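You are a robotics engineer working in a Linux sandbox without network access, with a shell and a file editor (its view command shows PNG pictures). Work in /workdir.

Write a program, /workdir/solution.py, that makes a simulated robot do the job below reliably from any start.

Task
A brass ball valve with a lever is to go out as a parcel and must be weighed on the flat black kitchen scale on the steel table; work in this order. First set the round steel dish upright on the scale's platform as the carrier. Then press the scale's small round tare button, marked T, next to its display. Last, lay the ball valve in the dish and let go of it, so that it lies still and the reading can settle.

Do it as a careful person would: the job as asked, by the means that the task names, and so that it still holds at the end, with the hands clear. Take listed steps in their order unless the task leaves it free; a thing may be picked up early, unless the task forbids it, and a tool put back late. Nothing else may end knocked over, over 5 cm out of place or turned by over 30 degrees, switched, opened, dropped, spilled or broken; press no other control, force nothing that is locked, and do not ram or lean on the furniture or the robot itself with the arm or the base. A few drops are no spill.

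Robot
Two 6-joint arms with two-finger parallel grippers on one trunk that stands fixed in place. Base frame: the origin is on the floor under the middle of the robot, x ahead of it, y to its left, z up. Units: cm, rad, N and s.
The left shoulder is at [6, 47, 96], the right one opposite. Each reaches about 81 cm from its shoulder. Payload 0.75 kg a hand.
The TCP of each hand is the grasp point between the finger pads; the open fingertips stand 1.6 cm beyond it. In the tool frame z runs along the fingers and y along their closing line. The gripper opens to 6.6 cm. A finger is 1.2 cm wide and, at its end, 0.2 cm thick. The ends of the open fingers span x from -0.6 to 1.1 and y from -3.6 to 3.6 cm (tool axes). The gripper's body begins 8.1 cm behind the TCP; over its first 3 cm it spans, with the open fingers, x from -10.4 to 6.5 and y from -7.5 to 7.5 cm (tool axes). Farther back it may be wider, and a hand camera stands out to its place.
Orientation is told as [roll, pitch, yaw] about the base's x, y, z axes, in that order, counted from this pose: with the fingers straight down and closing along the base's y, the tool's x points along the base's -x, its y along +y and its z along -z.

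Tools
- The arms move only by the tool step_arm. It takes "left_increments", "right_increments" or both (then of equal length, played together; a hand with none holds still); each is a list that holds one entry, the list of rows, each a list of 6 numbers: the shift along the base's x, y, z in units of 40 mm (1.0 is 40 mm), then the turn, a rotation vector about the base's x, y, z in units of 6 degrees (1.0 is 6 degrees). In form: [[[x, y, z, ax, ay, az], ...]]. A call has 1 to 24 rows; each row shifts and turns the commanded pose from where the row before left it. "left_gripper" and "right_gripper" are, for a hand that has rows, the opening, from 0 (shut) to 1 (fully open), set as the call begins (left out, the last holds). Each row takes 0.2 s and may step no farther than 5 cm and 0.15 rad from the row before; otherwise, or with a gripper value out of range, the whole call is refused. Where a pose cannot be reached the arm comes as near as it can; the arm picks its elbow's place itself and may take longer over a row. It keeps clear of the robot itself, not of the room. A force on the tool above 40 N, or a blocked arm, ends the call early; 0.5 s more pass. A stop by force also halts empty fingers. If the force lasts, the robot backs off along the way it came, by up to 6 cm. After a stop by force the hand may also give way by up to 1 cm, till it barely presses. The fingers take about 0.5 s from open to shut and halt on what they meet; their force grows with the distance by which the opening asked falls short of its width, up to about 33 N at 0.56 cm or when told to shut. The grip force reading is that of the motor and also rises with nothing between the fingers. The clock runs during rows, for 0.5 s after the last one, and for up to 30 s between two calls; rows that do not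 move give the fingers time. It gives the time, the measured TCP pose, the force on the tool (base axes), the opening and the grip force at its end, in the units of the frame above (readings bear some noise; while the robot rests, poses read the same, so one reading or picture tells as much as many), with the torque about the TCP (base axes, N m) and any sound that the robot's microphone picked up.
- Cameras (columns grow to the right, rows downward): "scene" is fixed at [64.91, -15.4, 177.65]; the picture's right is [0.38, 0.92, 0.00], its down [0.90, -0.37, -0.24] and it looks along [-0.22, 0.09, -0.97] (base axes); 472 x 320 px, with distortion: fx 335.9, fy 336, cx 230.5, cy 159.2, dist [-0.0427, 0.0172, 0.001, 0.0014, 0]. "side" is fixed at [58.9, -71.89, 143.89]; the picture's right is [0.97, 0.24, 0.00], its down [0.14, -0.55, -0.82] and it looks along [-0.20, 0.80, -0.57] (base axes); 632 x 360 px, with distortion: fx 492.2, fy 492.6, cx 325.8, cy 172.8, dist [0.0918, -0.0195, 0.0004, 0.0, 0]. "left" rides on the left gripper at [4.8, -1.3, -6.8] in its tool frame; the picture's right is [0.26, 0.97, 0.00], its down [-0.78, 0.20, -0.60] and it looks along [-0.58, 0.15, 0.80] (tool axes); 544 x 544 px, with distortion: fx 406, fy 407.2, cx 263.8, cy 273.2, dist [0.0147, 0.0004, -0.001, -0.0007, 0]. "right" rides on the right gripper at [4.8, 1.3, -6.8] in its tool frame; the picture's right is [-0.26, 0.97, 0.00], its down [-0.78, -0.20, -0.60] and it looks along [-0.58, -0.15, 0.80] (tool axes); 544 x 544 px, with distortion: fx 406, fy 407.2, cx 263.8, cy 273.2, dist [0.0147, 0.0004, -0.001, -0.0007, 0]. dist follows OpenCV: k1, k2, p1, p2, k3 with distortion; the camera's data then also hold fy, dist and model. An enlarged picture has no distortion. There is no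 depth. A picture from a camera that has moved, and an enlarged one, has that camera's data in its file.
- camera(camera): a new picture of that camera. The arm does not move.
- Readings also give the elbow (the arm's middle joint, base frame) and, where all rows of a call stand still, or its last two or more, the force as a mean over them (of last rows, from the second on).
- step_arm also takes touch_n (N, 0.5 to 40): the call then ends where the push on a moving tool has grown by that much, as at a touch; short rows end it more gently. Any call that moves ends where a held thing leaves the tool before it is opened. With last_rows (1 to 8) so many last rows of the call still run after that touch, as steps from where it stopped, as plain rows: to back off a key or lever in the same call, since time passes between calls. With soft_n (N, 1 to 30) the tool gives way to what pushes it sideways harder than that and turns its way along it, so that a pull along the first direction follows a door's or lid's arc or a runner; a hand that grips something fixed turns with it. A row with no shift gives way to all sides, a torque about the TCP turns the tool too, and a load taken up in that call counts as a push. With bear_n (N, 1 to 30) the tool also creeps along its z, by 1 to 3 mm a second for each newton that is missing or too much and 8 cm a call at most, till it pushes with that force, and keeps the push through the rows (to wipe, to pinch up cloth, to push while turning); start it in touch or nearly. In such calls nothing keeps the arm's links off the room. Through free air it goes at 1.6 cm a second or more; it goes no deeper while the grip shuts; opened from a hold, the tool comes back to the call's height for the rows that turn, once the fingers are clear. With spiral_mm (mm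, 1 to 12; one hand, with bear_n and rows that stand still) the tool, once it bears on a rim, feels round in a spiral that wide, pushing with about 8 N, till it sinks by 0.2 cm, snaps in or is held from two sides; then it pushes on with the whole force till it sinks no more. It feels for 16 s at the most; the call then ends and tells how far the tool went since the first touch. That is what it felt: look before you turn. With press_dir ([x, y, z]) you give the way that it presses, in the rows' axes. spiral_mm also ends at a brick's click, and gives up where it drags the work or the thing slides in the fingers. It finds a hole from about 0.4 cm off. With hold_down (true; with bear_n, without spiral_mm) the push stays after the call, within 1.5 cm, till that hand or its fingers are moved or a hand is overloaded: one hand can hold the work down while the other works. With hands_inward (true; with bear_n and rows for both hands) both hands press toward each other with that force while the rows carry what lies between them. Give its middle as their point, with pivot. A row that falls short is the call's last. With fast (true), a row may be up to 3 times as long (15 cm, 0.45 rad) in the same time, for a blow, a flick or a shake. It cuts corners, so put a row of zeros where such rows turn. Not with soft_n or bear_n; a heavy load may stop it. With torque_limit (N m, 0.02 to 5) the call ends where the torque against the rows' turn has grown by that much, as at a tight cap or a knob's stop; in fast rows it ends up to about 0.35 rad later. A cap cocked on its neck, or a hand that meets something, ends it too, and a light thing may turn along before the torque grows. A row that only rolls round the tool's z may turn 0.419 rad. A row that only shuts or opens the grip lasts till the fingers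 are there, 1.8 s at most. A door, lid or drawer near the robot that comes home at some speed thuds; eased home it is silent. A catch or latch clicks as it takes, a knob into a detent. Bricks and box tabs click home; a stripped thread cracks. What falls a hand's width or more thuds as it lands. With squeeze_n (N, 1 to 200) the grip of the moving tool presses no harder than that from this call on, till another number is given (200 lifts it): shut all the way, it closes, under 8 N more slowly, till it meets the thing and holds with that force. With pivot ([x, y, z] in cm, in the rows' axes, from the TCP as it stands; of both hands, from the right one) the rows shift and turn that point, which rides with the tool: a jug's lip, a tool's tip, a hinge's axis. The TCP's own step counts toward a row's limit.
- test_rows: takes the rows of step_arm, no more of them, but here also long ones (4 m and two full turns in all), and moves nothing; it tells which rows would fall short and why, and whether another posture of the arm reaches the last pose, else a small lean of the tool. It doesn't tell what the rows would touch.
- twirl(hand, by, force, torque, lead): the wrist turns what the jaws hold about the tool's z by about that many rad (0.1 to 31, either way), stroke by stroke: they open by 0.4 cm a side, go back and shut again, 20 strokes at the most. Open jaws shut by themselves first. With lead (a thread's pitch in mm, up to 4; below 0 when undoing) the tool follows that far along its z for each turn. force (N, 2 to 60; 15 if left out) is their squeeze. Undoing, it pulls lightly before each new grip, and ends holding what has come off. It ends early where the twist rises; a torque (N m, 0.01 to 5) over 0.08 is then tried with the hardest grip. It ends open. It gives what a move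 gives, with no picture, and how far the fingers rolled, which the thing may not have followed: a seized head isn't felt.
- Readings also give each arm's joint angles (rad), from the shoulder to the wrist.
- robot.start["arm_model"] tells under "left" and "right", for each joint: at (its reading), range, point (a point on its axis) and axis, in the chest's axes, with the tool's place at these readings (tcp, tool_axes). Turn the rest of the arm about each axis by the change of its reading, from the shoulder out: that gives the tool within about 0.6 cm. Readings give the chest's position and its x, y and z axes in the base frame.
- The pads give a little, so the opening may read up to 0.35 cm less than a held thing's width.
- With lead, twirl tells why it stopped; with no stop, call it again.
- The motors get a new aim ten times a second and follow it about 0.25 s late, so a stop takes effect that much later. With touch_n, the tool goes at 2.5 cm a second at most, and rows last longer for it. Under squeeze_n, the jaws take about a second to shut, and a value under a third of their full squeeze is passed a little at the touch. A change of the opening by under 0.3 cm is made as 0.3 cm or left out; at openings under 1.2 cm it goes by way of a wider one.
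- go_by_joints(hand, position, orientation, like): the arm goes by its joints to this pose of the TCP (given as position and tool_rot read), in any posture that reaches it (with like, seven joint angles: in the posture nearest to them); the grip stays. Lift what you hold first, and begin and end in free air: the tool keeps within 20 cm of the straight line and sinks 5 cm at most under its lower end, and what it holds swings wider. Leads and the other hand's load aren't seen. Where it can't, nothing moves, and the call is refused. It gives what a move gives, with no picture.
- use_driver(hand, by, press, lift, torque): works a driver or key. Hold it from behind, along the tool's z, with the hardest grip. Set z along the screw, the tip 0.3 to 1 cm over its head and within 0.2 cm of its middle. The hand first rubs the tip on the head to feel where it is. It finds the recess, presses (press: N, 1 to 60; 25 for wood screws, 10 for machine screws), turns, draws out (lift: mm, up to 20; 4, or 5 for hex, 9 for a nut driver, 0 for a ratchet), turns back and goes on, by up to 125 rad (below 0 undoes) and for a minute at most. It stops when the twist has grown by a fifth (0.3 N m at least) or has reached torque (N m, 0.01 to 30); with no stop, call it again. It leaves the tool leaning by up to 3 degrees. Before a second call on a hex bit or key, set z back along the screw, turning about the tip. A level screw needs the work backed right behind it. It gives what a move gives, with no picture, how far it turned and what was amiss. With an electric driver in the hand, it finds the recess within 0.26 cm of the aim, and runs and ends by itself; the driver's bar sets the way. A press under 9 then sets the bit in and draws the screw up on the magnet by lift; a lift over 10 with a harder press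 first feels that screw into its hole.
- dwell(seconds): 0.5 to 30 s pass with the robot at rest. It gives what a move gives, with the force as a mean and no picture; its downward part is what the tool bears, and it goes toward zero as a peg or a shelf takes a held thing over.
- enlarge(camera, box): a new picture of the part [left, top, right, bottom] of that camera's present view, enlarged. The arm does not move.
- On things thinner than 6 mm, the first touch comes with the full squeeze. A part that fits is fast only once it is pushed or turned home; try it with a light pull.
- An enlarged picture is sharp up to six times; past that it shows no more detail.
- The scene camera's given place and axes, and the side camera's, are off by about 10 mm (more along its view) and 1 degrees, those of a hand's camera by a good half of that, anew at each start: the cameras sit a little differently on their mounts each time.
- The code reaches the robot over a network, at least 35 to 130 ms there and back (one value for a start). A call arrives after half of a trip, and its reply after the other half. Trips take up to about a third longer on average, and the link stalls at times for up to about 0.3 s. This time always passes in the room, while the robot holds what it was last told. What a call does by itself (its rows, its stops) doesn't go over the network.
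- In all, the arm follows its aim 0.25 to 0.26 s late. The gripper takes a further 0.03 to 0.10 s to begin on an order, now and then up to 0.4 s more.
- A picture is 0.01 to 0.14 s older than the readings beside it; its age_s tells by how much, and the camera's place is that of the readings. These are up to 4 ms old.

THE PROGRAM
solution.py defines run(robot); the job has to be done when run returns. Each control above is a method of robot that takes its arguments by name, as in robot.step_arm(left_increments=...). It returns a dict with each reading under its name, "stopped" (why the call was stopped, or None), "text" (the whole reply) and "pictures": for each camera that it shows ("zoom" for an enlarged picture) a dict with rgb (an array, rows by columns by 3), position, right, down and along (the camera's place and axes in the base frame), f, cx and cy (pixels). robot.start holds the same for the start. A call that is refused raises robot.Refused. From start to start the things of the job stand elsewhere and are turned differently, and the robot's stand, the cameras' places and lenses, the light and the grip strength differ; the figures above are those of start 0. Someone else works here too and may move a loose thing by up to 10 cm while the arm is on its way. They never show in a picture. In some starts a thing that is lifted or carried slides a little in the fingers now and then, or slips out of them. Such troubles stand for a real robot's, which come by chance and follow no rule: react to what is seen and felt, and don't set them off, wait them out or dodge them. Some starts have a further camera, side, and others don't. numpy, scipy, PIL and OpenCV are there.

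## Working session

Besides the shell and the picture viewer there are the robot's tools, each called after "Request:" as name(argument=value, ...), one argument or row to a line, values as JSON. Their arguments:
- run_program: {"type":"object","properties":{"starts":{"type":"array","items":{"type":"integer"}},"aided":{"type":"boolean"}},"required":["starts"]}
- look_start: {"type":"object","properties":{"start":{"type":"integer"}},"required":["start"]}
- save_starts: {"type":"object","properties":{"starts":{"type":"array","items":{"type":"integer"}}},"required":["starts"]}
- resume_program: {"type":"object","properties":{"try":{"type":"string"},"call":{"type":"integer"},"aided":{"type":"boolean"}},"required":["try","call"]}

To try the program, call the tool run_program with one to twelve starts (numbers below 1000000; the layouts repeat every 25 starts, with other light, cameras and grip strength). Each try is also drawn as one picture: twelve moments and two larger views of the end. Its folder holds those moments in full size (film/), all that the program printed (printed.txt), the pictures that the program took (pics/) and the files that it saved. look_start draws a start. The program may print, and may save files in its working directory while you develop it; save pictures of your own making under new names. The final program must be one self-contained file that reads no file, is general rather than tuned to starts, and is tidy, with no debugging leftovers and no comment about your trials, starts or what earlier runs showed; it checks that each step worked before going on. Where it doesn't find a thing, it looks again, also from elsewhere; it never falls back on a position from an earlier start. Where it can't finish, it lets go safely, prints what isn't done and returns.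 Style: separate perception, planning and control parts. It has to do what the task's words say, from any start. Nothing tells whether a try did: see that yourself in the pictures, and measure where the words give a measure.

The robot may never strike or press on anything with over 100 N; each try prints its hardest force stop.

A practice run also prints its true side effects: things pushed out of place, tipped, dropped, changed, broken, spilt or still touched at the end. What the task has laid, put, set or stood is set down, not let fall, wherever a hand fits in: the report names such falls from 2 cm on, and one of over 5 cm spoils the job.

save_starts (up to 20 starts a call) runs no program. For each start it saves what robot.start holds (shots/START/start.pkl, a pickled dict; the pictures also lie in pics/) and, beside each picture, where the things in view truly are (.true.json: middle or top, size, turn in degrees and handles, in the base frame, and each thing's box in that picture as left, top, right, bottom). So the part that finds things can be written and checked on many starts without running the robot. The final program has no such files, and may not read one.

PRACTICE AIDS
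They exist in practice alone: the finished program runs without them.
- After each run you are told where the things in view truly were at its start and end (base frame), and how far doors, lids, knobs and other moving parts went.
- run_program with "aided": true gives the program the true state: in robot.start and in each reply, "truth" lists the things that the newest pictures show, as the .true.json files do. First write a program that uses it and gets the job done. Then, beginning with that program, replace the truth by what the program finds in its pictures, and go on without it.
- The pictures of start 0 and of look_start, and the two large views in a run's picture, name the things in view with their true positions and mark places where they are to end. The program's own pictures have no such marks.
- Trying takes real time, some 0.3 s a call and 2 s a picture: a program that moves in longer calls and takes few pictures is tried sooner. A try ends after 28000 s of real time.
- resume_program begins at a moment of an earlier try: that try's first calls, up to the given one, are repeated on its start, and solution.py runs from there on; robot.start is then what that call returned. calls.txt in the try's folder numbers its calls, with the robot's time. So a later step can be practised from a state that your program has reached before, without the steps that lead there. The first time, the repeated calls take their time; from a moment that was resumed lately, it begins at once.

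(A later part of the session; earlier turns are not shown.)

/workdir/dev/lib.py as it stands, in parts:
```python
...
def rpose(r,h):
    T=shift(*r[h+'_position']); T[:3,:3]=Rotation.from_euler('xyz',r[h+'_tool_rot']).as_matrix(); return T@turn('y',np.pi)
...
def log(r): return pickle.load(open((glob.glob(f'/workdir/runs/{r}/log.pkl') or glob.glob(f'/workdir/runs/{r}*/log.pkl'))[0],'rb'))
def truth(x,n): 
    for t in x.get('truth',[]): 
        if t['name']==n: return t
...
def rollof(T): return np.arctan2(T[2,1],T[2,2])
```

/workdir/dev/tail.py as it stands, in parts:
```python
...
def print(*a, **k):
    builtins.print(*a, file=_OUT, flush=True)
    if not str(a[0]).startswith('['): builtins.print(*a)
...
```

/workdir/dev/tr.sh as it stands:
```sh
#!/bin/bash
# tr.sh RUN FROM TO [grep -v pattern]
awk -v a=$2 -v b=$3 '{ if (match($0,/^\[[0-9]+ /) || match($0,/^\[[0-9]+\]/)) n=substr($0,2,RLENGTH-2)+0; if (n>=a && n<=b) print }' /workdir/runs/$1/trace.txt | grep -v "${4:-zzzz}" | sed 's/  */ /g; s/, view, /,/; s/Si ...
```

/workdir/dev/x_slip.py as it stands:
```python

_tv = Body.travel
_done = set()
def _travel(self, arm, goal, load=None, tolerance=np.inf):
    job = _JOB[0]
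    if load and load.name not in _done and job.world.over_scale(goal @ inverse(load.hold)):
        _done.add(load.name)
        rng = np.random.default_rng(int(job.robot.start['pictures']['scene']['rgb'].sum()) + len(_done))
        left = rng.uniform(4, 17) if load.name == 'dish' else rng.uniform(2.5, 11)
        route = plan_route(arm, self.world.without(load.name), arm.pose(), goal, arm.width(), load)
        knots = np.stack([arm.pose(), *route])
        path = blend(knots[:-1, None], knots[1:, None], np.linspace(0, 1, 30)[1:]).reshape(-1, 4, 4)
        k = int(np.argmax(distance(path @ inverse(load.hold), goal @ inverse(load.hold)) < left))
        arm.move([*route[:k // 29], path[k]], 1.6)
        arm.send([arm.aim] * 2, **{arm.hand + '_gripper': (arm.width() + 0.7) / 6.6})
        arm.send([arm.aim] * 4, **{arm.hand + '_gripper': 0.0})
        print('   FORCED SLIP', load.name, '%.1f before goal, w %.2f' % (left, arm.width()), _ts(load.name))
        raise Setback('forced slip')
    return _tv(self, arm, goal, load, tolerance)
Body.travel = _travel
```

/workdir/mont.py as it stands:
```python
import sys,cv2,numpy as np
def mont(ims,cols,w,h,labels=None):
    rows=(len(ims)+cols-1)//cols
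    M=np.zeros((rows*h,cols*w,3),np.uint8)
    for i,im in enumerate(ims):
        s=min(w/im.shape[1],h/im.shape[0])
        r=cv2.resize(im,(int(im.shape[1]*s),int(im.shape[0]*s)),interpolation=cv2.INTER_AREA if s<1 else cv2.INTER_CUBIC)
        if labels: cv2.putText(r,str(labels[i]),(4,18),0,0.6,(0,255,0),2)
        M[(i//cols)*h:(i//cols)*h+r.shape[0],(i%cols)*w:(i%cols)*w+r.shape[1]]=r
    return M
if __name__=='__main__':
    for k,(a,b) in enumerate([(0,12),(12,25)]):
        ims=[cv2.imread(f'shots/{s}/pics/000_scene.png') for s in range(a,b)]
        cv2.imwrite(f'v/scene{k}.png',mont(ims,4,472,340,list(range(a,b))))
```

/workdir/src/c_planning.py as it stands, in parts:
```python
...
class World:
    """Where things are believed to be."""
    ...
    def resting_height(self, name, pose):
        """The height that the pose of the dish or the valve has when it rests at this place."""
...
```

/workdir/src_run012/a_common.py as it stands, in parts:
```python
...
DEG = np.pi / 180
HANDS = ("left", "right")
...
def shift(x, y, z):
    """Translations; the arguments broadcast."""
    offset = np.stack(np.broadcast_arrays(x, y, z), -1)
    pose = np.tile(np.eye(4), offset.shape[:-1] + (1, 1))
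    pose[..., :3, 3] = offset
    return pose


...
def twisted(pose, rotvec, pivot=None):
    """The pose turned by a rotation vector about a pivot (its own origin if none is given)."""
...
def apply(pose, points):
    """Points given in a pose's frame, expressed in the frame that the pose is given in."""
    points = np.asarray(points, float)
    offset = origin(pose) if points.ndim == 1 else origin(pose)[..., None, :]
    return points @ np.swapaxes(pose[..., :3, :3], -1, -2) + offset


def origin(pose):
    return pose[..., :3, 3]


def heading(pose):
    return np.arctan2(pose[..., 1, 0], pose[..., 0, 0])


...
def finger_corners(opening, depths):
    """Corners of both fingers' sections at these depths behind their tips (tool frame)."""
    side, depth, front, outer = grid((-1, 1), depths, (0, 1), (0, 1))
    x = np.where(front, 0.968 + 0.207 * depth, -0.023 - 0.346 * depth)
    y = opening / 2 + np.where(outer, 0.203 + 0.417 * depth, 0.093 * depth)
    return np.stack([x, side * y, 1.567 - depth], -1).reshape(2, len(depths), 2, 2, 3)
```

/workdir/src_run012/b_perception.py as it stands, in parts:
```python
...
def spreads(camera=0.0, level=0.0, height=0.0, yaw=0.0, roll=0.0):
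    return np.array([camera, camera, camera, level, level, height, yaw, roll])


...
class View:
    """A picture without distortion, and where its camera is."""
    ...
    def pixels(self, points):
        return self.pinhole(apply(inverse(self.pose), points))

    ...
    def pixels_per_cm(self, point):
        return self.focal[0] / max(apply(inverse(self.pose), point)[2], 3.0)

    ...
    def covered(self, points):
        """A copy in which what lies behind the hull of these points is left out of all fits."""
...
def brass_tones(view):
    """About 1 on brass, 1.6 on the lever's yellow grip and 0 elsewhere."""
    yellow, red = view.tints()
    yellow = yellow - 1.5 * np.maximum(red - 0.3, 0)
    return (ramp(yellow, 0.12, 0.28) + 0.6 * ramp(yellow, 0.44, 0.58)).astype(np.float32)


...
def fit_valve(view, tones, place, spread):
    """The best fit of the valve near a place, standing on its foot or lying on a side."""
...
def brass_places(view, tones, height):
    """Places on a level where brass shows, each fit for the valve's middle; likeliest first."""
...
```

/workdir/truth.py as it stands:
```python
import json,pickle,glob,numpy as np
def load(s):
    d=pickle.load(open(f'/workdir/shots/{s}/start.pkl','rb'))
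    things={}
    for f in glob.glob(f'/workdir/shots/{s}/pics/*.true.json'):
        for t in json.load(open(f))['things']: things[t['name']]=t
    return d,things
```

Request:
run_program(
  starts=[145,146,139,140,141,142,143,144],
  aided=true,
)

```text
start 145: the program ran to its end; ended at 831 s after 373 calls; force stops 7, the hardest at 53 N; side effects: beaker tipped; beaker was pushed out of place; coupling was pushed out of place; picture: runs/015_start145/film.png
truly, at the start (base frame, cm): steel parts dish middle [49.2, -5.0, 87.1], turned -159.0 degrees; kitchen scale pan top [53.8, 27.4, 86.8], turned -90.0 degrees; kitchen scale tare button middle [43.4, 21.9, 86.9], slid to -0.0 (shut 0.0, open 0.2); ball valve middle [64.0, 8.9, 87.2], turned 2.0 degrees; copper elbow middle [46.0, -70.0, 86.2], turned -160.0 degrees; safety goggles middle [44.0, -48.0, 88.7], turned -70.0 degrees; hose clip middle [62.0, -62.0, 85.6], turned 70.0 degrees; lab beaker middle [59.8, -50.0, 89.7], turned 0.0 degrees; kitchen scale middle [52.0, 27.4, 85.9], turned -90.0 degrees; stirring rod middle [50.0, -36.5, 85.3], turned 4.0 degrees; washer middle [63.9, -86.2, 85.5], turned 0.0 degrees; parts bin middle [66.0, -86.0, 91.2], turned -90.0 degrees; fluxed brass coupling middle [70.0, -56.0, 86.4], turned 15.0 degrees; washer middle [64.0, -89.0, 85.5], turned 0.0 degrees; washer middle [67.0, -89.0, 85.5], turned 0.0 degrees; ball valve lever middle [65.5, 8.9, 89.8], turned to 0.0 degrees (shut 90.0, open 0.0)
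truly, at the end (base frame, cm): steel parts dish middle [54.0, 27.5, 88.9], turned -165.0 degrees; kitchen scale pan top [53.8, 27.4, 86.8], turned -90.0 degrees; kitchen scale tare button middle [43.4, 21.9, 86.9], slid to -0.0 (shut 0.0, open 0.2); ball valve middle [45.1, 10.2, 86.6], turned 32.0 degrees; safety goggles middle [41.1, -48.3, 88.7], turned -67.0 degrees; lab beaker middle [49.0, -40.0, 88.7], turned 36.0 degrees; stirring rod middle [49.9, -35.5, 85.3], turned 3.0 degrees; kitchen scale middle [52.0, 27.4, 85.9], turned -90.0 degrees; ball valve lever middle [47.7, 8.8, 85.9], turned to 0.0 degrees (shut 90.0, open 0.0)
truly, parts that move: kitchen scale tare button slides from 0 (shut) to 2 (open) mm: -0 at the start, -0 to 2 on the way, -0 at the end; ball valve lever turns from 90 (shut) to 0 (open) degrees: 0 at the start, 0 to 0 on the way, 0 at the end
Setback: the dish has been moved
   FORCED SLIP dish 14.4 before goal, w 0.00 | true [51.0, 12.5, 87.3] yaw -170.0 tilt 2
Setback: forced slip
   !! heard 105 click
   FORCED SLIP valve 11.0 before goal, w 0.00 | true [61.9, 10.4, 86.6] yaw 25.0 tilt 105
Setback: forced slip
Setback: the valve is no longer where it was seen
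Setback: the valve is no longer where it was seen
Setback: the valve is no longer where it was seen
Setback: the valve has been moved
Setback: the right hand did not get to its goal
Setback: the valve has been moved
Setback: the right arm was held up: stopped in row 5 (right hand): the force on the tool passed its limit at 41 N (the readings are from after the stop); the commanded pose is now the measured one
   !! out of reach at call 262
Setback: the right arm was held up: out of reach
   !! out of reach at call 276
Setback: the right arm was held up: out of reach
Setback: the valve has been moved
   !! out of reach at call 327
Setback: the right arm was held up: out of reach
   !! out of reach at call 341
Setback: the right arm was held up: out of reach
   !! out of reach at call 370
Setback: the right arm was held up: out of reach
Not done: laying the valve in the dish
calls 373 clock 830.5 stops 7

start 146: the program ran to its end; ended at 334 s after 183 calls; force stops 0; side effects: none; picture: runs/015_start146/film.png
truly, at the start (base frame, cm): steel parts dish middle [40.6, -18.4, 87.1], turned 99.0 degrees; kitchen scale pan top [53.8, 7.4, 86.8], turned -90.0 degrees; kitchen scale tare button middle [43.4, 1.9, 86.9], slid to -0.0 (shut 0.0, open 0.2); ball valve middle [66.2, -8.5, 87.2], turned -12.0 degrees; kitchen scale middle [52.0, 7.4, 85.9], turned -90.0 degrees; stirring rod middle [50.0, -41.5, 85.3], turned 4.0 degrees; safety goggles middle [44.0, -53.0, 88.7], turned -70.0 degrees
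truly, at the end (base frame, cm): steel parts dish middle [53.5, 7.2, 88.9], turned 108.0 degrees; kitchen scale pan top [53.8, 7.4, 86.8], turned -90.0 degrees; kitchen scale tare button middle [43.4, 1.9, 86.9], slid to -0.0 (shut 0.0, open 0.2); ball valve middle [54.2, 6.4, 89.8], turned -60.0 degrees; safety goggles middle [44.0, -53.0, 88.7], turned -70.0 degrees; stirring rod middle [50.0, -41.5, 85.3], turned 4.0 degrees; kitchen scale middle [52.0, 7.4, 85.9], turned -90.0 degrees; lab beaker middle [59.8, -55.0, 89.7], turned 0.0 degrees; ball valve lever middle [57.1, 6.3, 89.1], turned to 0.0 degrees (shut 90.0, open 0.0)
truly, parts that move: kitchen scale tare button slides from 0 (shut) to 2 (open) mm: -0 at the start, -0 to 0.9 on the way, -0 at the end; ball valve lever turns from 90 (shut) to 0 (open) degrees: 0 at the start, 0 to 0 on the way, 0 at the end
   FORCED SLIP dish 4.4 before goal, w 0.22 | true [50.9, 4.3, 89.2] yaw 107.0 tilt 4
Setback: forced slip
   !! heard 101 click
   FORCED SLIP valve 6.4 before goal, w 0.00 | true [51.8, 7.0, 89.8] yaw -65.0 tilt 105
Setback: forced slip
Done: the valve lies in the dish on the tared scale.
calls 183 clock 334.2 stops 0

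start 139: the program ran to its end; ended at 550 s after 284 calls; force stops 0; side effects: none; picture: runs/015_start139/film.png
truly, at the start (base frame, cm): steel parts dish middle [40.3, 1.0, 87.1], turned 172.0 degrees; kitchen scale pan top [53.8, 19.0, 86.8], turned -90.0 degrees; kitchen scale tare button middle [43.4, 13.5, 86.9], slid to -0.0 (shut 0.0, open 0.2); ball valve middle [55.5, -11.1, 87.2], turned -33.0 degrees; ball valve lever middle [56.8, -11.9, 89.8], turned to 0.0 degrees (shut 90.0, open 0.0); kitchen scale middle [52.0, 19.0, 85.9], turned -90.0 degrees; stirring rod middle [50.0, -31.5, 85.3], turned 4.0 degrees; safety goggles middle [44.0, -43.0, 88.7], turned -70.0 degrees; washing-up liquid middle [72.0, -25.0, 96.2], turned -90.0 degrees
truly, at the end (base frame, cm): steel parts dish middle [54.0, 19.1, 88.9], turned 128.0 degrees; kitchen scale pan top [53.8, 19.0, 86.8], turned -90.0 degrees; kitchen scale tare button middle [43.4, 13.5, 86.9], slid to -0.0 (shut 0.0, open 0.2); ball valve middle [54.3, 18.3, 89.7], turned 171.0 degrees; safety goggles middle [44.0, -43.0, 88.7], turned -70.0 degrees; stirring rod middle [50.0, -31.5, 85.3], turned 4.0 degrees; ball valve lever middle [52.4, 16.1, 89.0], turned to 1.8 degrees (shut 90.0, open 0.0); kitchen scale middle [52.0, 19.0, 85.9], turned -90.0 degrees; lab beaker middle [59.8, -45.0, 89.7], turned 0.0 degrees; copper elbow middle [46.0, -65.0, 86.2], turned -160.0 degrees
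truly, parts that move: kitchen scale tare button slides from 0 (shut) to 2 (open) mm: -0 at the start, -0 to 2 on the way, -0 at the end; ball valve lever turns from 90 (shut) to 0 (open) degrees: 0 at the start, 0 to 1.8 on the way, 1.8 at the end
   FORCED SLIP dish 5.5 before goal, w 0.00 | true [50.0, 14.8, 88.9] yaw 169.0 tilt 0
Setback: forced slip
   !! heard 74 click
   FORCED SLIP valve 8.3 before goal, w 0.00 | true [46.1, 7.6, 87.3] yaw 63.0 tilt 90
Setback: forced slip
Setback: the valve has been moved
Setback: the valve has been moved
   !! heard 233 click
Setback: the left arm was held up: stopped in row 6 (left hand): the held thing left the tool; the commanded pose is now the measured one
Setback: the valve has been moved
Done: the valve lies in the dish on the tared scale.
calls 284 clock 549.7 stops 1

start 140: the program ran to its end; ended at 254 s after 125 calls; force stops 0; side effects: none; picture: runs/015_start140/film.png
truly, at the start (base frame, cm): steel parts dish middle [40.9, -13.1, 87.1], turned -108.0 degrees; kitchen scale pan top [53.8, 16.0, 86.8], turned -90.0 degrees; kitchen scale tare button middle [43.4, 10.5, 86.9], slid to -0.0 (shut 0.0, open 0.2); ball valve middle [74.1, -15.7, 87.2], turned 42.0 degrees; kitchen scale middle [52.0, 16.0, 85.9], turned -90.0 degrees; stirring rod middle [50.0, -41.5, 85.3], turned 4.0 degrees; safety goggles middle [44.0, -53.0, 88.7], turned -70.0 degrees; washing-up liquid middle [72.0, -28.0, 96.2], turned -90.0 degrees
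truly, at the end (base frame, cm): steel parts dish middle [53.7, 16.1, 88.9], turned -117.0 degrees; kitchen scale pan top [53.8, 16.0, 86.8], turned -90.0 degrees; kitchen scale tare button middle [43.4, 10.6, 86.9], slid to -0.0 (shut 0.0, open 0.2); ball valve middle [77.6, -6.4, 87.2], turned 28.0 degrees; safety goggles middle [44.0, -53.0, 88.7], turned -70.0 degrees; stirring rod middle [50.0, -41.5, 85.3], turned 4.0 degrees; kitchen scale middle [52.0, 16.0, 85.9], turned -90.0 degrees; lab beaker middle [59.8, -55.0, 89.7], turned 0.0 degrees
truly, parts that move: kitchen scale tare button slides from 0 (shut) to 2 (open) mm: -0 at the start, -0 to 2 on the way, -0 at the end; ball valve lever turns from 90 (shut) to 0 (open) degrees: 0 at the start, 0 to 0 on the way, 0 at the end
   FORCED SLIP dish 15.8 before goal, w 0.00 | true [46.5, 2.9, 87.5] yaw -111.0 tilt 5
Setback: forced slip
   !! heard 95 click
Setback: the valve has been moved
Setback: no hand can take the valve where it is
Setback: no hand can take the valve where it is
Setback: no hand can take the valve where it is
Setback: no hand can take the valve where it is
Setback: no hand can take the valve where it is
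Setback: no hand can take the valve where it is
Setback: no hand can take the valve where it is
Setback: no hand can take the valve where it is
Setback: no hand can take the valve where it is
Setback: no hand can take the valve where it is
Setback: no hand can take the valve where it is
Setback: no hand can take the valve where it is
Setback: no hand can take the valve where it is
Setback: no hand can take the valve where it is
Not done: laying the valve in the dish
calls 125 clock 218.5 stops 0

start 141: the program ran to its end; ended at 268 s after 155 calls; force stops 0; side effects: none; picture: runs/015_start141/film.png
truly, at the start (base frame, cm): steel parts dish middle [45.3, -5.5, 87.1], turned -121.0 degrees; kitchen scale pan top [50.5, 18.0, 86.8], turned -90.0 degrees; kitchen scale tare button middle [40.1, 12.5, 86.9], slid to -0.0 (shut 0.0, open 0.2); ball valve middle [65.1, -7.5, 87.2], turned 53.0 degrees; kitchen scale middle [48.7, 18.0, 85.9], turned -90.0 degrees; stirring rod middle [50.0, -36.5, 85.3], turned 4.0 degrees; ball valve lever middle [66.0, -6.3, 89.8], turned to 0.0 degrees (shut 90.0, open 0.0); safety goggles middle [44.0, -48.0, 88.7], turned -70.0 degrees; washing-up liquid middle [68.7, -26.0, 96.2], turned -90.0 degrees
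truly, at the end (base frame, cm): steel parts dish middle [50.6, 18.7, 88.9], turned -115.0 degrees; kitchen scale pan top [50.4, 18.2, 86.8], turned -91.0 degrees; kitchen scale tare button middle [39.9, 12.9, 86.9], slid to -0.0 (shut 0.0, open 0.2); ball valve middle [50.7, 18.4, 90.4], turned 121.0 degrees; safety goggles middle [44.0, -48.0, 88.7], turned -70.0 degrees; ball valve lever middle [50.0, 19.7, 93.0], turned to 0.0 degrees (shut 90.0, open 0.0); stirring rod middle [50.0, -36.5, 85.3], turned 4.0 degrees; kitchen scale middle [48.6, 18.2, 85.9], turned -91.0 degrees; lab beaker middle [59.8, -50.0, 89.7], turned 0.0 degrees; washing-up liquid middle [68.7, -26.0, 96.2], turned -90.0 degrees
truly, parts that move: kitchen scale tare button slides from 0 (shut) to 2 (open) mm: -0 at the start, -0 to 2 on the way, -0 at the end; ball valve lever turns from 90 (shut) to 0 (open) degrees: 0 at the start, 0 to 0 on the way, 0 at the end
   FORCED SLIP dish 13.9 before goal, w 0.00 | true [47.0, 4.9, 87.5] yaw -120.0 tilt 5
Setback: forced slip
   !! heard 72 click
   FORCED SLIP valve 4.2 before goal, w 0.00 | true [47.9, 17.2, 90.4] yaw 114.0 tilt 0
Setback: forced slip
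Done: the valve lies in the dish on the tared scale.
calls 155 clock 268.4 stops 0

start 142: the program ran to its end; ended at 380 s after 203 calls; force stops 0; side effects: none; picture: runs/015_start142/film.png
truly, at the start (base frame, cm): steel parts dish middle [37.7, -5.6, 87.1], turned 12.0 degrees; kitchen scale pan top [53.8, 21.8, 86.8], turned -90.0 degrees; kitchen scale tare button middle [43.4, 16.3, 86.9], slid to -0.0 (shut 0.0, open 0.2); ball valve middle [56.1, -13.2, 87.2], turned -88.0 degrees; ball valve lever middle [56.2, -14.7, 89.8], turned to 0.0 degrees (shut 90.0, open 0.0); stirring rod middle [50.0, -36.5, 85.3], turned 4.0 degrees; kitchen scale middle [52.0, 21.8, 85.9], turned -90.0 degrees; safety goggles middle [44.0, -48.0, 88.7], turned -70.0 degrees; washing-up liquid middle [72.0, -22.2, 96.2], turned -90.0 degrees
truly, at the end (base frame, cm): steel parts dish middle [53.8, 21.6, 88.9], turned 14.0 degrees; kitchen scale pan top [53.8, 21.9, 86.8], turned -90.0 degrees; kitchen scale tare button middle [43.4, 16.4, 86.9], slid to -0.0 (shut 0.0, open 0.2); ball valve middle [53.6, 21.5, 89.8], turned -29.0 degrees; safety goggles middle [44.0, -48.0, 88.7], turned -70.0 degrees; stirring rod middle [50.0, -36.5, 85.3], turned 4.0 degrees; kitchen scale middle [52.0, 21.9, 85.9], turned -90.0 degrees; ball valve lever middle [53.7, 18.7, 89.1], turned to -0.0 degrees (shut 90.0, open 0.0); lab beaker middle [59.8, -50.0, 89.7], turned 0.0 degrees
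truly, parts that move: kitchen scale tare button slides from 0 (shut) to 2 (open) mm: -0 at the start, -0 to 2 on the way, -0 at the end; ball valve lever turns from 90 (shut) to 0 (open) degrees: 0 at the start, 0 to 0 on the way, -0 at the end
Setback: the dish has been moved
   FORCED SLIP dish 15.7 before goal, w 0.00 | true [47.9, 8.8, 87.5] yaw 24.0 tilt 5
Setback: forced slip
   !! heard 105 click
   FORCED SLIP valve 10.2 before goal, w 0.00 | true [45.9, 15.8, 89.0] yaw -74.0 tilt 0
Setback: forced slip
Done: the valve lies in the dish on the tared scale.
calls 203 clock 379.7 stops 0

start 143: the program ran to its end; ended at 299 s after 166 calls; force stops 0; side effects: none; picture: runs/015_start143/film.png
truly, at the start (base frame, cm): steel parts dish middle [39.8, -4.8, 87.1], turned 93.0 degrees; kitchen scale pan top [53.8, 28.6, 86.8], turned -90.0 degrees; kitchen scale tare button middle [43.4, 23.1, 86.9], slid to -0.0 (shut 0.0, open 0.2); ball valve middle [62.6, -5.3, 87.2], turned 162.0 degrees; kitchen scale middle [52.0, 28.6, 85.9], turned -90.0 degrees; ball valve lever middle [61.2, -4.8, 89.8], turned to 0.0 degrees (shut 90.0, open 0.0); stirring rod middle [50.0, -31.5, 85.3], turned 4.0 degrees; safety goggles middle [44.0, -43.0, 88.7], turned -70.0 degrees
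truly, at the end (base frame, cm): steel parts dish middle [54.0, 28.3, 88.9], turned 82.0 degrees; kitchen scale pan top [53.8, 28.8, 86.8], turned -91.0 degrees; kitchen scale tare button middle [43.4, 23.4, 86.9], slid to -0.0 (shut 0.0, open 0.2); ball valve middle [54.2, 28.0, 89.8], turned 173.0 degrees; safety goggles middle [44.0, -43.0, 88.7], turned -70.0 degrees; ball valve lever middle [52.5, 25.7, 89.1], turned to 0.1 degrees (shut 90.0, open 0.0); stirring rod middle [50.0, -31.5, 85.3], turned 4.0 degrees; kitchen scale middle [52.0, 28.8, 85.9], turned -91.0 degrees; lab beaker middle [59.8, -45.0, 89.7], turned 0.0 degrees; copper elbow middle [46.0, -65.0, 86.2], turned -160.0 degrees
truly, parts that move: kitchen scale tare button slides from 0 (shut) to 2 (open) mm: -0 at the start, -0 to 2 on the way, -0 at the end; ball valve lever turns from 90 (shut) to 0 (open) degrees: 0 at the start, 0 to 0.1 on the way, 0.1 at the end
   FORCED SLIP dish 16.7 before goal, w 0.00 | true [47.8, 13.4, 87.1] yaw 85.0 tilt 0
Setback: forced slip
   !! heard 71 click
   FORCED SLIP valve 9.6 before goal, w 0.00 | true [45.1, 14.7, 86.6] yaw 174.0 tilt 105
Setback: forced slip
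Done: the valve lies in the dish on the tared scale.
calls 166 clock 299.2 stops 0

start 144: the program ran to its end; ended at 274 s after 150 calls; force stops 0; side effects: none; picture: runs/015_start144/film.png
truly, at the start (base frame, cm): steel parts dish middle [40.7, -5.3, 87.1], turned -149.0 degrees; kitchen scale pan top [53.8, 23.8, 86.8], turned -90.0 degrees; kitchen scale tare button middle [43.4, 18.3, 86.9], slid to -0.0 (shut 0.0, open 0.2); ball valve middle [62.3, -4.4, 87.2], turned 37.0 degrees; kitchen scale middle [52.0, 23.8, 85.9], turned -90.0 degrees; ball valve lever middle [63.5, -3.5, 89.8], turned to 0.0 degrees (shut 90.0, open 0.0); stirring rod middle [50.0, -36.5, 85.3], turned 4.0 degrees; washing-up liquid middle [72.0, -20.2, 96.2], turned -90.0 degrees; safety goggles middle [44.0, -48.0, 88.7], turned -70.0 degrees
truly, at the end (base frame, cm): steel parts dish middle [53.8, 23.9, 88.9], turned -147.0 degrees; kitchen scale pan top [53.8, 23.8, 86.8], turned -90.0 degrees; kitchen scale tare button middle [43.4, 18.3, 86.9], slid to -0.0 (shut 0.0, open 0.2); ball valve middle [53.9, 24.3, 89.7], turned -18.0 degrees; safety goggles middle [44.0, -48.0, 88.7], turned -70.0 degrees; stirring rod middle [50.0, -36.5, 85.3], turned 4.0 degrees; kitchen scale middle [52.0, 23.8, 85.9], turned -90.0 degrees; ball valve lever middle [56.0, 26.2, 89.0], turned to 1.4 degrees (shut 90.0, open 0.0); lab beaker middle [59.8, -50.0, 89.7], turned 0.0 degrees
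truly, parts that move: kitchen scale tare button slides from 0 (shut) to 2 (open) mm: -0 at the start, -0 to 2 on the way, -0 at the end; ball valve lever turns from 90 (shut) to 0 (open) degrees: 0 at the start, 0 to 1.4 on the way, 1.4 at the end
   FORCED SLIP dish 5.7 before goal, w 0.00 | true [51.9, 18.4, 88.9] yaw -149.0 tilt 0
Setback: forced slip
   !! heard 71 click
   FORCED SLIP valve 6.9 before goal, w 0.00 | true [52.8, 25.1, 89.7] yaw -19.0 tilt 106
Setback: forced slip
Done: the valve lies in the dish on the tared scale.
calls 150 clock 273.9 stops 0
```

```bash
cd /workdir; W=230 dev/tr.sh 015_start145 118 215 "opening\|29. 33. 110\|29. -33. 110\|sight(scale\|sight(dish" | head -60; echo; W=230 dev/tr.sh 015_start140 98 110 "opening\|29. 33. 110\|29. -33. 110\|sight(scale\|sight(dish" | head -20
```

```text
[118] move(1..[60.6 9.08 87.12] yaw -177 tilt 42, 0.80, 0.45) -> None left err [ 0.16 -0.14 0.1 ] F [-16.2, 15.4, 2.3] w 4.97
[120] move(1..[60.6 9.08 89.62] yaw -177 tilt 42, 0.70) -> None left err [0.08 0.12 0.08] F [0.5, 0.6, -11.4] w 2.55| true [63.9, 9.2, 89.7] yaw 3.0
[120] > put(left, Grip(valve at [-3.17 0. 0.61] lean 42 askew 0 open 5.0), [54.79 27.78 89.62] yaw 10, True)
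[121] move(1..[56.86 18.44 95.12] yaw -177 tilt 42, 1.60) -> None left err [-0.38 -0.02 -0.26] F [16.9, -14.1, -3.8] w 2.55| true [59.8, 18.4, 94.8] yaw 3.0 tilt 1
 FORCED SLIP valve 11.0 before goal, w 0.00 | true [61.9, 10.4, 86.6] yaw 25.0 tilt 105
Setback: forced slip
[126] move(1..[ 53.21 18.41 101.01] yaw -177 tilt 42, 1.00) -> None left err [ 0.12 0.21 -0.19] F [7.8, -5.6, -4.9] w 4.95
[126] > survey()
[127] move(2..[ 29. 33. 110.] yaw 180, 3.00, inf) -> None left err [-0.06 -0.17 0.26] F [8.9, -7.3, 3.2] w 4.95
[129] sight(valve,False) -> ([61.38 10.23 86.54] yaw -148 score 0.71) | true [61.9, 10.4, 86.6] yaw 25.0 tilt 105
[129] plan_handling(valve (False,)) -> Transfer(left Grip(valve at [ 3.22 -0.1 0.58] lean 49 askew -20 open 6.6) to [44.67 10.62 86.53] yaw -150 final False cost 5.6) (1.5s)
[129] > inspect(left, valve)
[130] move(2..[52.57 11.32 94.86] yaw 176 tilt 25, 3.00, inf) -> None left err [0.17 0.18 0.15] F [-13.8, 14.4, -1.2] w 6.56
[131] sight(valve,True) -> ([61.62 11.15 86.56] yaw 25 tilt 71 cam [ 0.81 -0.33 0.75] score 0.91) | true [61.9, 10.4, 86.6] yaw 25.0 tilt 105
[131] plan_handling(valve (False, 'left')) -> Transfer(left Grip(valve at [-3.23 0.05 0.58] lean 49 askew -10 open 6.6) to [44.67 10.62 86.53] yaw 30 final False cost 2.4) (1.1s)
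[131] > take(left, Grip(valve at [-3.23 0.05 0.58] lean 49 askew -10 open 6.6))
[132] move(2..[55.04 8.8 92.22] yaw -165 tilt 49, 3.00, inf) -> None left err [ 0.03 -0.04 -0.01] F [-13.4, 18.6, 0.6] w 6.56
[133] follow(valve, left) -> [-0.1 -0.04 0. ] yaw 0 [61.52 11.11 86.38] yaw 25 tilt 71| true [61.9, 10.4, 86.6] yaw 25.0 tilt 105
[134] move(1..[56.91 9.37 89.25] yaw -165 tilt 49, 0.80, inf) -> None left err [-0.05 -0.2 -0. ] F [-11.3, 12.3, 3.4] w 6.56
[135] follow(valve, left) -> [ 0.14 -0.05 0. ] yaw 0 [61.66 11.05 86.29] yaw 25 tilt 72| true [61.9, 10.4, 86.6] yaw 25.0 tilt 105
[136] move(1..[58.7 9.73 86.88] yaw -165 tilt 49, 0.80, 0.45) -> None left err [0.04 0.01 0.1 ] F [-16.4, 16.5, 2.0] w 6.56
[138] move(1..[58.7 9.73 89.38] yaw -165 tilt 49, 0.70) -> None left err [-0.01 0.07 0.01] F [0.9, 0.2, -11.4] w 2.57| true [61.9, 10.0, 89.2] yaw 16.0 tilt 116
[138] > put(left, Grip(valve at [-3.23 0.05 0.58] lean 49 askew -10 open 6.6), [44.67 10.62 86.53] yaw 30, False)
[139] move(2..[41.86 9. 89.61] yaw -150 tilt 49, 1.60, 0.70) -> None left err [-0.04 0.09 0.08] F [6.3, -12.0, -9.2] w 2.57| true [44.9, 10.1, 89.5] yaw 30.0 tilt 115
[139] > set_down(left, Grip(valve at [-3.23 0.05 0.58] lean 49 askew -10 open 6.6), [41.86 9. 87.11] yaw -150 tilt 49)
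[148] feel_down([41.86 9. 85.61] yaw -150 tilt 49, 0.60) -> True [41.96 8.93 86.82] yaw -149 tilt 49 F [-0.7, -2.8, 6.7] w 2.57
[151] move(1..[38.65 7.16 91.8 ] yaw -149 tilt 50, 1.00) -> None left err [0.28 0.19 0.07] F [0.5, 0.4, -9.1] w 6.58
[151] > survey()
[152] move(2..[ 29. 33. 110.] yaw 180, 3.00, inf) -> None left err [-0.02 0.02 0.02] F [0.1, -1.3, -8.5] w 6.58
[153] sight(valve,False) -> None | true [45.1, 10.2, 86.6] yaw 32.0 tilt 105
[154] sight(valve,False) -> ([ 71.56 -56.51 86.52] yaw -166 score 0.73) | true [45.1, 10.2, 86.6] yaw 32.0 tilt 105
[154] plan_handling(valve (False,)) -> Transfer(right Grip(valve at [ 3.17 -0. 0.61] lean 42 askew 0 open 6.6) to [44.67 9.24 86.53] yaw -105 final False cost 2.3) (1.8s)
[154] > inspect(right, valve)
[155] move(2..[ 62.82 -53.29 95.82] yaw 172 tilt 25, 3.00, inf) -> None right err [-0.05 0.28 0.18] F [-19.4, 3.2, -0.7] w 6.58
[156] sight(valve,True) -> None | true [45.1, 10.2, 86.6] yaw 32.0 tilt 105
[157] move(2..[ 54.97 -50.35 105.73] yaw 172 tilt 20, 3.00, inf) -> None right err [ 0.02 -0.12 -0.05] F [21.3, -2.5, 5.6] w 6.58
[158] sight(valve,True) -> None | true [45.1, 10.2, 86.6] yaw 32.0 tilt 105
Setback: the valve is no longer where it was seen
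[158] > survey()
[160] sight(valve,False) -> None | true [45.1, 10.2, 86.6] yaw 32.0 tilt 105
[161] sight(valve,False) -> ([ 71.63 -56.44 86.5 ] yaw -165 score 0.73) | true [45.1, 10.2, 86.6] yaw 32.0 tilt 105
[161] plan_handling(valve (False,)) -> Transfer(right Grip(valve at [ 3.17 -0. 0.61] lean 42 askew 0 open 6.6) to [44.67 9.24 86.53] yaw -105 final False cost 2.3) (1.8s)
[161] > inspect(right, valve)
[162] move(2..[ 62.89 -53.23 95.8 ] yaw 172 tilt 25, 3.00, inf) -> None right err [-0.13 0.13 0.07] F [-20.6, 3.0, -2.7] w 6.58
[163] sight(valve,True) -> None | true [45.1, 10.2, 86.6] yaw 32.0 tilt 105
[164] move(2..[ 55.03 -50.3 105.71] yaw 172 tilt 20, 3.00, inf) -> None right err [ 0.05 -0.11 -0.23] F [-1.8, 0.1, -10.2] w 6.58
[165] sight(valve,True) -> None | true [45.1, 10.2, 86.6] yaw 32.0 tilt 105
Setback: the valve is no longer where it was seen
[165] > survey()
[167] sight(valve,False) -> None | true [45.1, 10.2, 86.6] yaw 32.0 tilt 105
[168] sight(valve,False) -> ([ 71.39 -55.91 86.48] yaw -155 score 0.73) | true [45.1, 10.2, 86.6] yaw 32.0 tilt 105
[168] plan_handling(valve (False,)) -> Transfer(right Grip(valve at [ 3.17 -0. 0.61] lean 42 askew 0 open 6.6) to [44.67 9.24 86.53] yaw -105 final False cost 2.3) (1.7s)
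[168] > inspect(right, valve)
[169] move(2..[ 63.47 -52.87 96.54] yaw 172 tilt 20, 3.00, inf) -> None right err [-0.25 0.18 -0.04] F [-25.1, 2.8, -6.5] w 6.58
[170] sight(valve,True) -> None | true [45.1, 10.2, 86.6] yaw 32.0 tilt 105
[171] move(2..[ 54.75 -49.89 105.69] yaw 172 tilt 20, 3.00, inf) -> None right err [ 0.1 -0.02 0.12] F [20.7, -3.0, 5.5] w 6.58
[172] sight(valve,True) -> None | true [45.1, 10.2, 86.6] yaw 32.0 tilt 105
Setback: the valve is no longer where it was seen
[172] > survey()
[174] sight(valve,False) -> None | true [45.1, 10.2, 86.6] yaw 32.0 tilt 105

[99] display_is_zero() -> True 
[99] > survey()
[100] sight(valve,False) -> ([ 74.92 -15.45 86.46] yaw 42 score 0.96) | true [74.1, -15.7, 87.2] yaw 42.0
[100] plan_handling(valve (False,)) -> Spin(right [-4.55 -0. -0.2 ] -> [-3.4 2.22 -0.2 ] lean 52 cost 9.5) (2.1s)
[100] > inspect(right, valve)
[101] move(2..[ 55.94 -28.01 104.49] yaw -163 tilt 25, 3.00, inf) -> None right err [-0.37 0.05 0.13] F [-19.0, -6.8, -7.0] w 6.59
[102] note_bottle(1..view) -> None [ 73.2 -27.4 84.7] yaw 100| true [72.0, -28.0, 96.2] yaw -90.0 skew {'left': array([-3.47, 0.29, -2. ]), 'right': array([-2.17, -3.69, 1.76])}
[103] move(2..[ 62.22 -18.78 95.8 ] yaw -155 tilt 35, 3.00, inf) -> None right err [ 0.08 -0.16 -0.1 ] F [-22.0, -11.7, -2.3] w 6.59
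[104] sight(valve,True) -> ([ 74.64 -15.48 86.94] yaw 41 cam [0.09 0.43 1.84] score 0.91) | true [74.1, -15.7, 87.2] yaw 42.0
[104] plan_handling(valve (False, 'right')) -> Spin(right [-4.55 -0. -0.2 ] -> [-3.4 2.22 -0.2 ] lean 58 cost 6.8) (2.7s)
[104] > spin(right, 7..[-4.27 2.86 1.03] yaw 144 tilt 58)
[106] move(2..[ 64.45 -20.13 92.42] yaw -175 tilt 58, 3.00, inf) -> None right err [0.13 0.15 0.12] F [2.8, 2.1, 5.3] w 0.00
[107] follow(valve, right) -> [-0.02 -1.42 0. ] yaw 0 [ 74.63 -16.9 86.59] yaw 37| true [74.1, -15.7, 87.2] yaw 42.0
[108] move(1..[ 66.5 -20.85 89.62] yaw -179 tilt 58, 0.80, inf) -> None right err [-0.03 -0.08 0.04] F [-17.6, -9.8, 5.0] w 0.00
[109] follow(valve, right) RAISED | true [77.6, -6.4, 87.2] yaw 28.0
Setback: the valve has been moved
[109] > survey()
```

```bash
cd /workdir && cat >> dev/lib.py <<'E'
def runview(L,n):
    """The view of call n as the program saw it, the world before it, and the truth."""
    x=L[n-1][1]; k,p=list(x['pictures'].items())[0]; v=View(p); cam=x['args']['camera']
    if cam in HANDS:
        P=twisted(rpose(x['state'],cam),x['skew'][cam]); v.pose=P@x['mounts'][cam]; v.pivot=origin(P)
        for f in finger_corners(x['state'][cam+'_gripper_width'],(0,5.5)): v=v.covered(apply(P,f.reshape(-1,3)))
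    else: v.pose=x['fixed'][cam]@v.pose; v.pivot=origin(v.pose)
    T={}
    for _,y in L[:n]:
        for t in y.get('truth',[]): T[t['name']]=t
    return v,World(**x['world']),T,cam
E
cat > dev/t_v.py <<'E'
exec(open('/workdir/dev/lib.py').read())
ims=[];lab=[]
for a in sys.argv[1:]:
    r,ns=a.split(':'); L=log(r)
    for n in map(int,ns.split(',')):
        v,w,T,cam=runview(L,n); t=T['ball valve']; c=np.array(t['centre'])
        tones=brass_tones(v); sp=spreads(1.5*DEG*(cam in HANDS),3.0,0.5 if cam in HANDS else 0.1)
        h=w.resting_height('valve',shift(*c))
        fits=[fit_valve(v,tones,p,sp) for p in brass_places(v,tones,h)]
        print(r,n,cam,'true',c,t['yaw'],t['tilt'],[(origin(f.pose).round(1).tolist(),round(heading(f.pose)/DEG),round(rollof(f.pose)/DEG),round(float(f.score),2)) for f in fits])
        u=v.pixels(c).astype(int); R=int(8*v.pixels_per_cm(c))
        crop=lambda im: cv2.resize(cv2.getRectSubPix(im,(2*R,2*R),tuple(map(float,u))),(300,300),interpolation=cv2.INTER_CUBIC)
        ims+=[crop(v.rgb[...,::-1].astype(np.uint8).copy()),crop(cv2.cvtColor((tones*150).astype(np.uint8),cv2.COLOR_GRAY2BGR))]; lab+=[f'{r[-3:]} {n} {cam}','']
cv2.imwrite('/workdir/v/p.png',mont(ims,4,300,300,lab))
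E
python dev/t_v.py 015_start145:129,153,154,131; W=230 dev/tr.sh 015_start139 118 290 "opening\|29. 33. 110\|29. -33. 110\|sight(scale\|sight(dish" | grep "sight\|follow\|Setback\|take\|spin\|SLIP"; W=230 dev/tr.sh 015_start145 175 380 | grep "sight(valve" | cut -c1-90 | awk 'NR%3==0'
```

```text
015_start145 129 scene true [61.9 10.4 86.6] 25.0 105 [([61.4, 10.2, 86.5], -148, 0, 0.71)]
015_start145 153 scene true [45.1 10.2 86.6] 32.0 105 [([44.8, 10.1, 86.5], -147, 0, 0.67)]
015_start145 154 side true [45.1 10.2 86.6] 32.0 105 [([71.6, -56.5, 86.5], -166, 0, 0.73)]
015_start145 131 left true [61.9 10.4 86.6] 25.0 105 [([61.6, 11.1, 86.6], 25, 109, 0.91)]
[119] sight(valve,False) -> ([46.2 7.04 86.7 ] yaw 65 score 0.78) | true [46.1, 7.6, 87.3] yaw 63.0 tilt 90
[121] sight(valve,True) -> ([46.79 6.23 86.96] yaw 59 tilt 86 cam [-0.53 0.57 0.56] score 0.83) | true [46.1, 7.6, 87.3] yaw 63.0 tilt 90
[122] > take(left, Grip(valve at [-2.89 0.01 0.65] lean 28 askew 10 open 6.6))
[125] follow(valve, left) RAISED | true [46.1, 7.6, 87.3] yaw 63.0 tilt 90
Setback: the valve has been moved
[128] sight(valve,False) -> ([46.24 7.01 86.7 ] yaw 66 score 0.78) | true [46.1, 7.6, 87.3] yaw 63.0 tilt 90
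[130] sight(valve,True) -> ([46.49 6.26 87.08] yaw 59 tilt 81 cam [0.02 1.05 1.08] score 0.85) | true [46.1, 7.6, 87.3] yaw 63.0 tilt 90
[131] > take(left, Grip(valve at [-2.89 0.01 0.65] lean 28 askew 10 open 6.6))
[134] follow(valve, left) -> [0. 0. 0.] yaw 0 [46.49 6.26 87.08] yaw 59 tilt 81| true [46.1, 7.6, 87.3] yaw 63.0 tilt 90
[136] follow(valve, left) -> [0.1 0.09 0. ] yaw 0 [46.59 6.35 86.83] yaw 60 tilt 83| true [46.1, 7.6, 87.3] yaw 63.0 tilt 90
[142] follow(dish, left) -> [0. 0. 0.] yaw 0 [53.96 19.14 86.76] yaw 0| true [57.9, 19.8, 88.9] yaw 155.0
[160] sight(valve,False) -> ([54.86 17.91 89.77] yaw 54 tilt 81 score 0.76) | true [54.6, 18.1, 89.8] yaw 52.0 tilt 105
[162] sight(valve,True) -> ([54.88 17.91 89.64] yaw 54 tilt 72 cam [0.53 0.14 0.7 ] score 0.85) | true [54.6, 18.1, 89.8] yaw 52.0 tilt 105
[162] > spin(left, 7..[-1.75 -3.57 1.42] yaw 85 tilt 25)
[165] follow(valve, left) -> [ 0.26 -0.17 0. ] yaw 0 [55.15 17.74 89.8 ] yaw 51 tilt 66| true [54.6, 18.1, 89.8] yaw 52.0 tilt 105
[167] follow(valve, left) -> [ 1.34 -0.05 0. ] yaw 0 [56.48 17.68 89.81] yaw 71 tilt 76| true [54.6, 18.1, 89.8] yaw 52.0 tilt 105
[173] sight(valve,False) -> ([56.23 17.48 89.77] yaw -17 tilt 87 score 0.71) | true [56.2, 17.3, 89.8] yaw 163.0 tilt 106
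[175] sight(valve,True) -> ([56.25 17.97 89.77] yaw 164 tilt 81 cam [1.1 0.2 1.21] score 0.90) | true [56.2, 17.3, 89.8] yaw 163.0 tilt 106
[175] > take(left, Grip(valve at [-2.89 -0. 0.65] lean 28 askew 0 open 6.6))
[177] follow(valve, left) RAISED | true [56.2, 17.3, 89.8] yaw 163.0 tilt 106
Setback: the valve has been moved
[179] sight(valve,False) -> ([56.3 17.25 89.74] yaw 171 score 0.72) | true [56.2, 17.3, 89.8] yaw 163.0 tilt 106
[181] sight(valve,True) -> ([56.19 18.05 89.75] yaw 164 tilt 82 cam [1.33 0.32 1.06] score 0.89) | true [56.2, 17.3, 89.8] yaw 163.0 tilt 106
[181] > take(left, Grip(valve at [-2.89 -0. 0.65] lean 28 askew 0 open 6.6))
[183] follow(valve, left) -> [0. 0. 0.] yaw 0 [56.19 18.05 89.75] yaw 164 tilt 82| true [56.2, 17.3, 89.8] yaw 163.0 tilt 106
[185] follow(valve, left) -> [0. 0. 0.] yaw 0 [56.19 18.05 89.75] yaw 164 tilt 82| true [56.2, 17.3, 89.8] yaw 163.0 tilt 106
[198] sight(valve,False) -> ([42.54 1.64 86.67] yaw -17 score 0.82) | true [42.5, 1.5, 86.5] yaw 165.0 tilt 106
[200] > take(left, Grip(dish at [-7. -0.35 3.35] lean 15 askew 0 open 4.2))
[203] follow(dish, left) -> [ 0.37 -0.04 0. ] yaw 0 [56.05 17.17 87.04] yaw 0| true [56.2, 17.2, 88.9] yaw 127.0
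[205] follow(dish, left) -> [0. 0.01 0. ] yaw 0 [56.05 17.18 87.05] yaw 0| true [56.2, 17.2, 88.9] yaw 127.0
[210] follow(scale, left) -> [0.09 0.31 0. ] yaw 0 [51.91 19.01 87.01] yaw -1| true [52.0, 19.0, 85.9] yaw -90.0
[223] sight(valve,False) -> ([42.57 1.64 86.7 ] yaw -18 score 0.82) | true [42.5, 1.5, 86.5] yaw 165.0 tilt 106
[228] follow(scale, left) -> [-0.14 0.11 0. ] yaw 0 [51.81 18.84 86.97] yaw -1| true [52.0, 19.0, 85.9] yaw -90.0
[238] sight(valve,False) -> ([42.58 1.63 86.7 ] yaw -18 score 0.81) | true [42.5, 1.5, 86.5] yaw 165.0 tilt 106
[240] sight(valve,True) -> ([42.5 1.87 86.61] yaw 165 tilt 79 cam [0.51 0.03 0.63] score 0.93) | true [42.5, 1.5, 86.5] yaw 165.0 tilt 106
[240] > take(left, Grip(valve at [-2.89 -0. 0.65] lean 28 askew 0 open 6.6))
[242] follow(valve, left) -> [-0.14 0.01 0. ] yaw 0 [42.36 1.88 86.62] yaw 166 tilt 79| true [42.5, 1.5, 86.5] yaw 165.0 tilt 106
[244] follow(valve, left) -> [-0.04 0.08 0. ] yaw 0 [42.32 1.95 86.67] yaw 166 tilt 79| true [42.5, 1.5, 86.5] yaw 165.0 tilt 106
Setback: the left arm was held up: stopped in row 6 (left hand): the held thing left the tool; the commanded pose is now the measured one
[252] sight(valve,False) -> ([42.77 1.55 86.69] yaw -17 score 0.80) | true [42.7, 1.4, 86.5] yaw 166.0 tilt 107
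[254] sight(valve,True) -> ([42.55 2.09 86.66] yaw 166 tilt 78 cam [1.54 0.46 0.62] score 0.93) | true [42.7, 1.4, 86.5] yaw 166.0 tilt 107
[254] > take(left, Grip(valve at [-2.89 -0. 0.65] lean 28 askew 0 open 6.6))
[256] follow(valve, left) RAISED | true [42.7, 1.4, 86.5] yaw 166.0 tilt 107
Setback: the valve has been moved
[258] sight(valve,False) -> ([42.78 1.56 86.67] yaw -16 score 0.80) | true [42.7, 1.4, 86.5] yaw 166.0 tilt 107
[260] sight(valve,True) -> ([42.46 2. 86.68] yaw 166 tilt 78 cam [1.13 0.81 0.44] score 0.93) | true [42.7, 1.4, 86.5] yaw 166.0 tilt 107
[260] > take(left, Grip(valve at [-2.89 -0. 0.65] lean 28 askew 0 open 6.6))
[262] follow(valve, left) -> [-0.04 -0.11 0. ] yaw 0 [42.42 1.9 86.72] yaw 166 tilt 77| true [42.7, 1.4, 86.5] yaw 166.0 tilt 107
[264] follow(valve, left) -> [ 0.05 -0.02 0. ] yaw 0 [42.47 1.87 86.72] yaw 166 tilt 78| true [42.7, 1.4, 86.5] yaw 166.0 tilt 107
[269] follow(dish, left) -> [0. 0. 0.] yaw 0 [53.85 18.9 86.77] yaw 0| true [54.0, 19.1, 88.9] yaw 128.0
[281] sight(valve,False) -> None | true [54.3, 18.3, 89.7] yaw 171.0 tilt 107
[282] sight(valve,False) -> ([54.18 18.62 89.78] yaw 169 tilt 90 score 0.85) | true [54.3, 18.3, 89.7] yaw 171.0 tilt 107
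[183] sight(valve,False) -> None | true [45.1, 10.2, 86.6] yaw 32.0 tilt 105
[195] sight(valve,False) -> None | true [45.1, 10.2, 86.6] yaw 32.0 tilt 105
[210] sight(valve,False) -> None | true [45.1, 10.2, 86.6] yaw 32.0 tilt 105
[219] sight(valve,False) -> None | true [45.1, 10.2, 86.6] yaw 32.0 tilt 105
[239] sight(valve,False) -> None | true [45.1, 10.2, 86.6] yaw 32.0 tilt 105
[253] sight(valve,False) -> None | true [45.1, 10.2, 86.6] yaw 32.0 tilt 105
[267] sight(valve,False) -> None | true [45.1, 10.2, 86.6] yaw 32.0 tilt 105
[281] sight(valve,False) -> None | true [45.1, 10.2, 86.6] yaw 32.0 tilt 105
[290] sight(valve,False) -> None | true [45.1, 10.2, 86.6] yaw 32.0 tilt 105
[304] sight(valve,False) -> None | true [45.1, 10.2, 86.6] yaw 32.0 tilt 105
[318] sight(valve,False) -> None | true [45.1, 10.2, 86.6] yaw 32.0 tilt 105
[332] sight(valve,False) -> None | true [45.1, 10.2, 86.6] yaw 32.0 tilt 105
[346] sight(valve,False) -> None | true [45.1, 10.2, 86.6] yaw 32.0 tilt 105
[361] sight(valve,False) -> None | true [45.1, 10.2, 86.6] yaw 32.0 tilt 105
```

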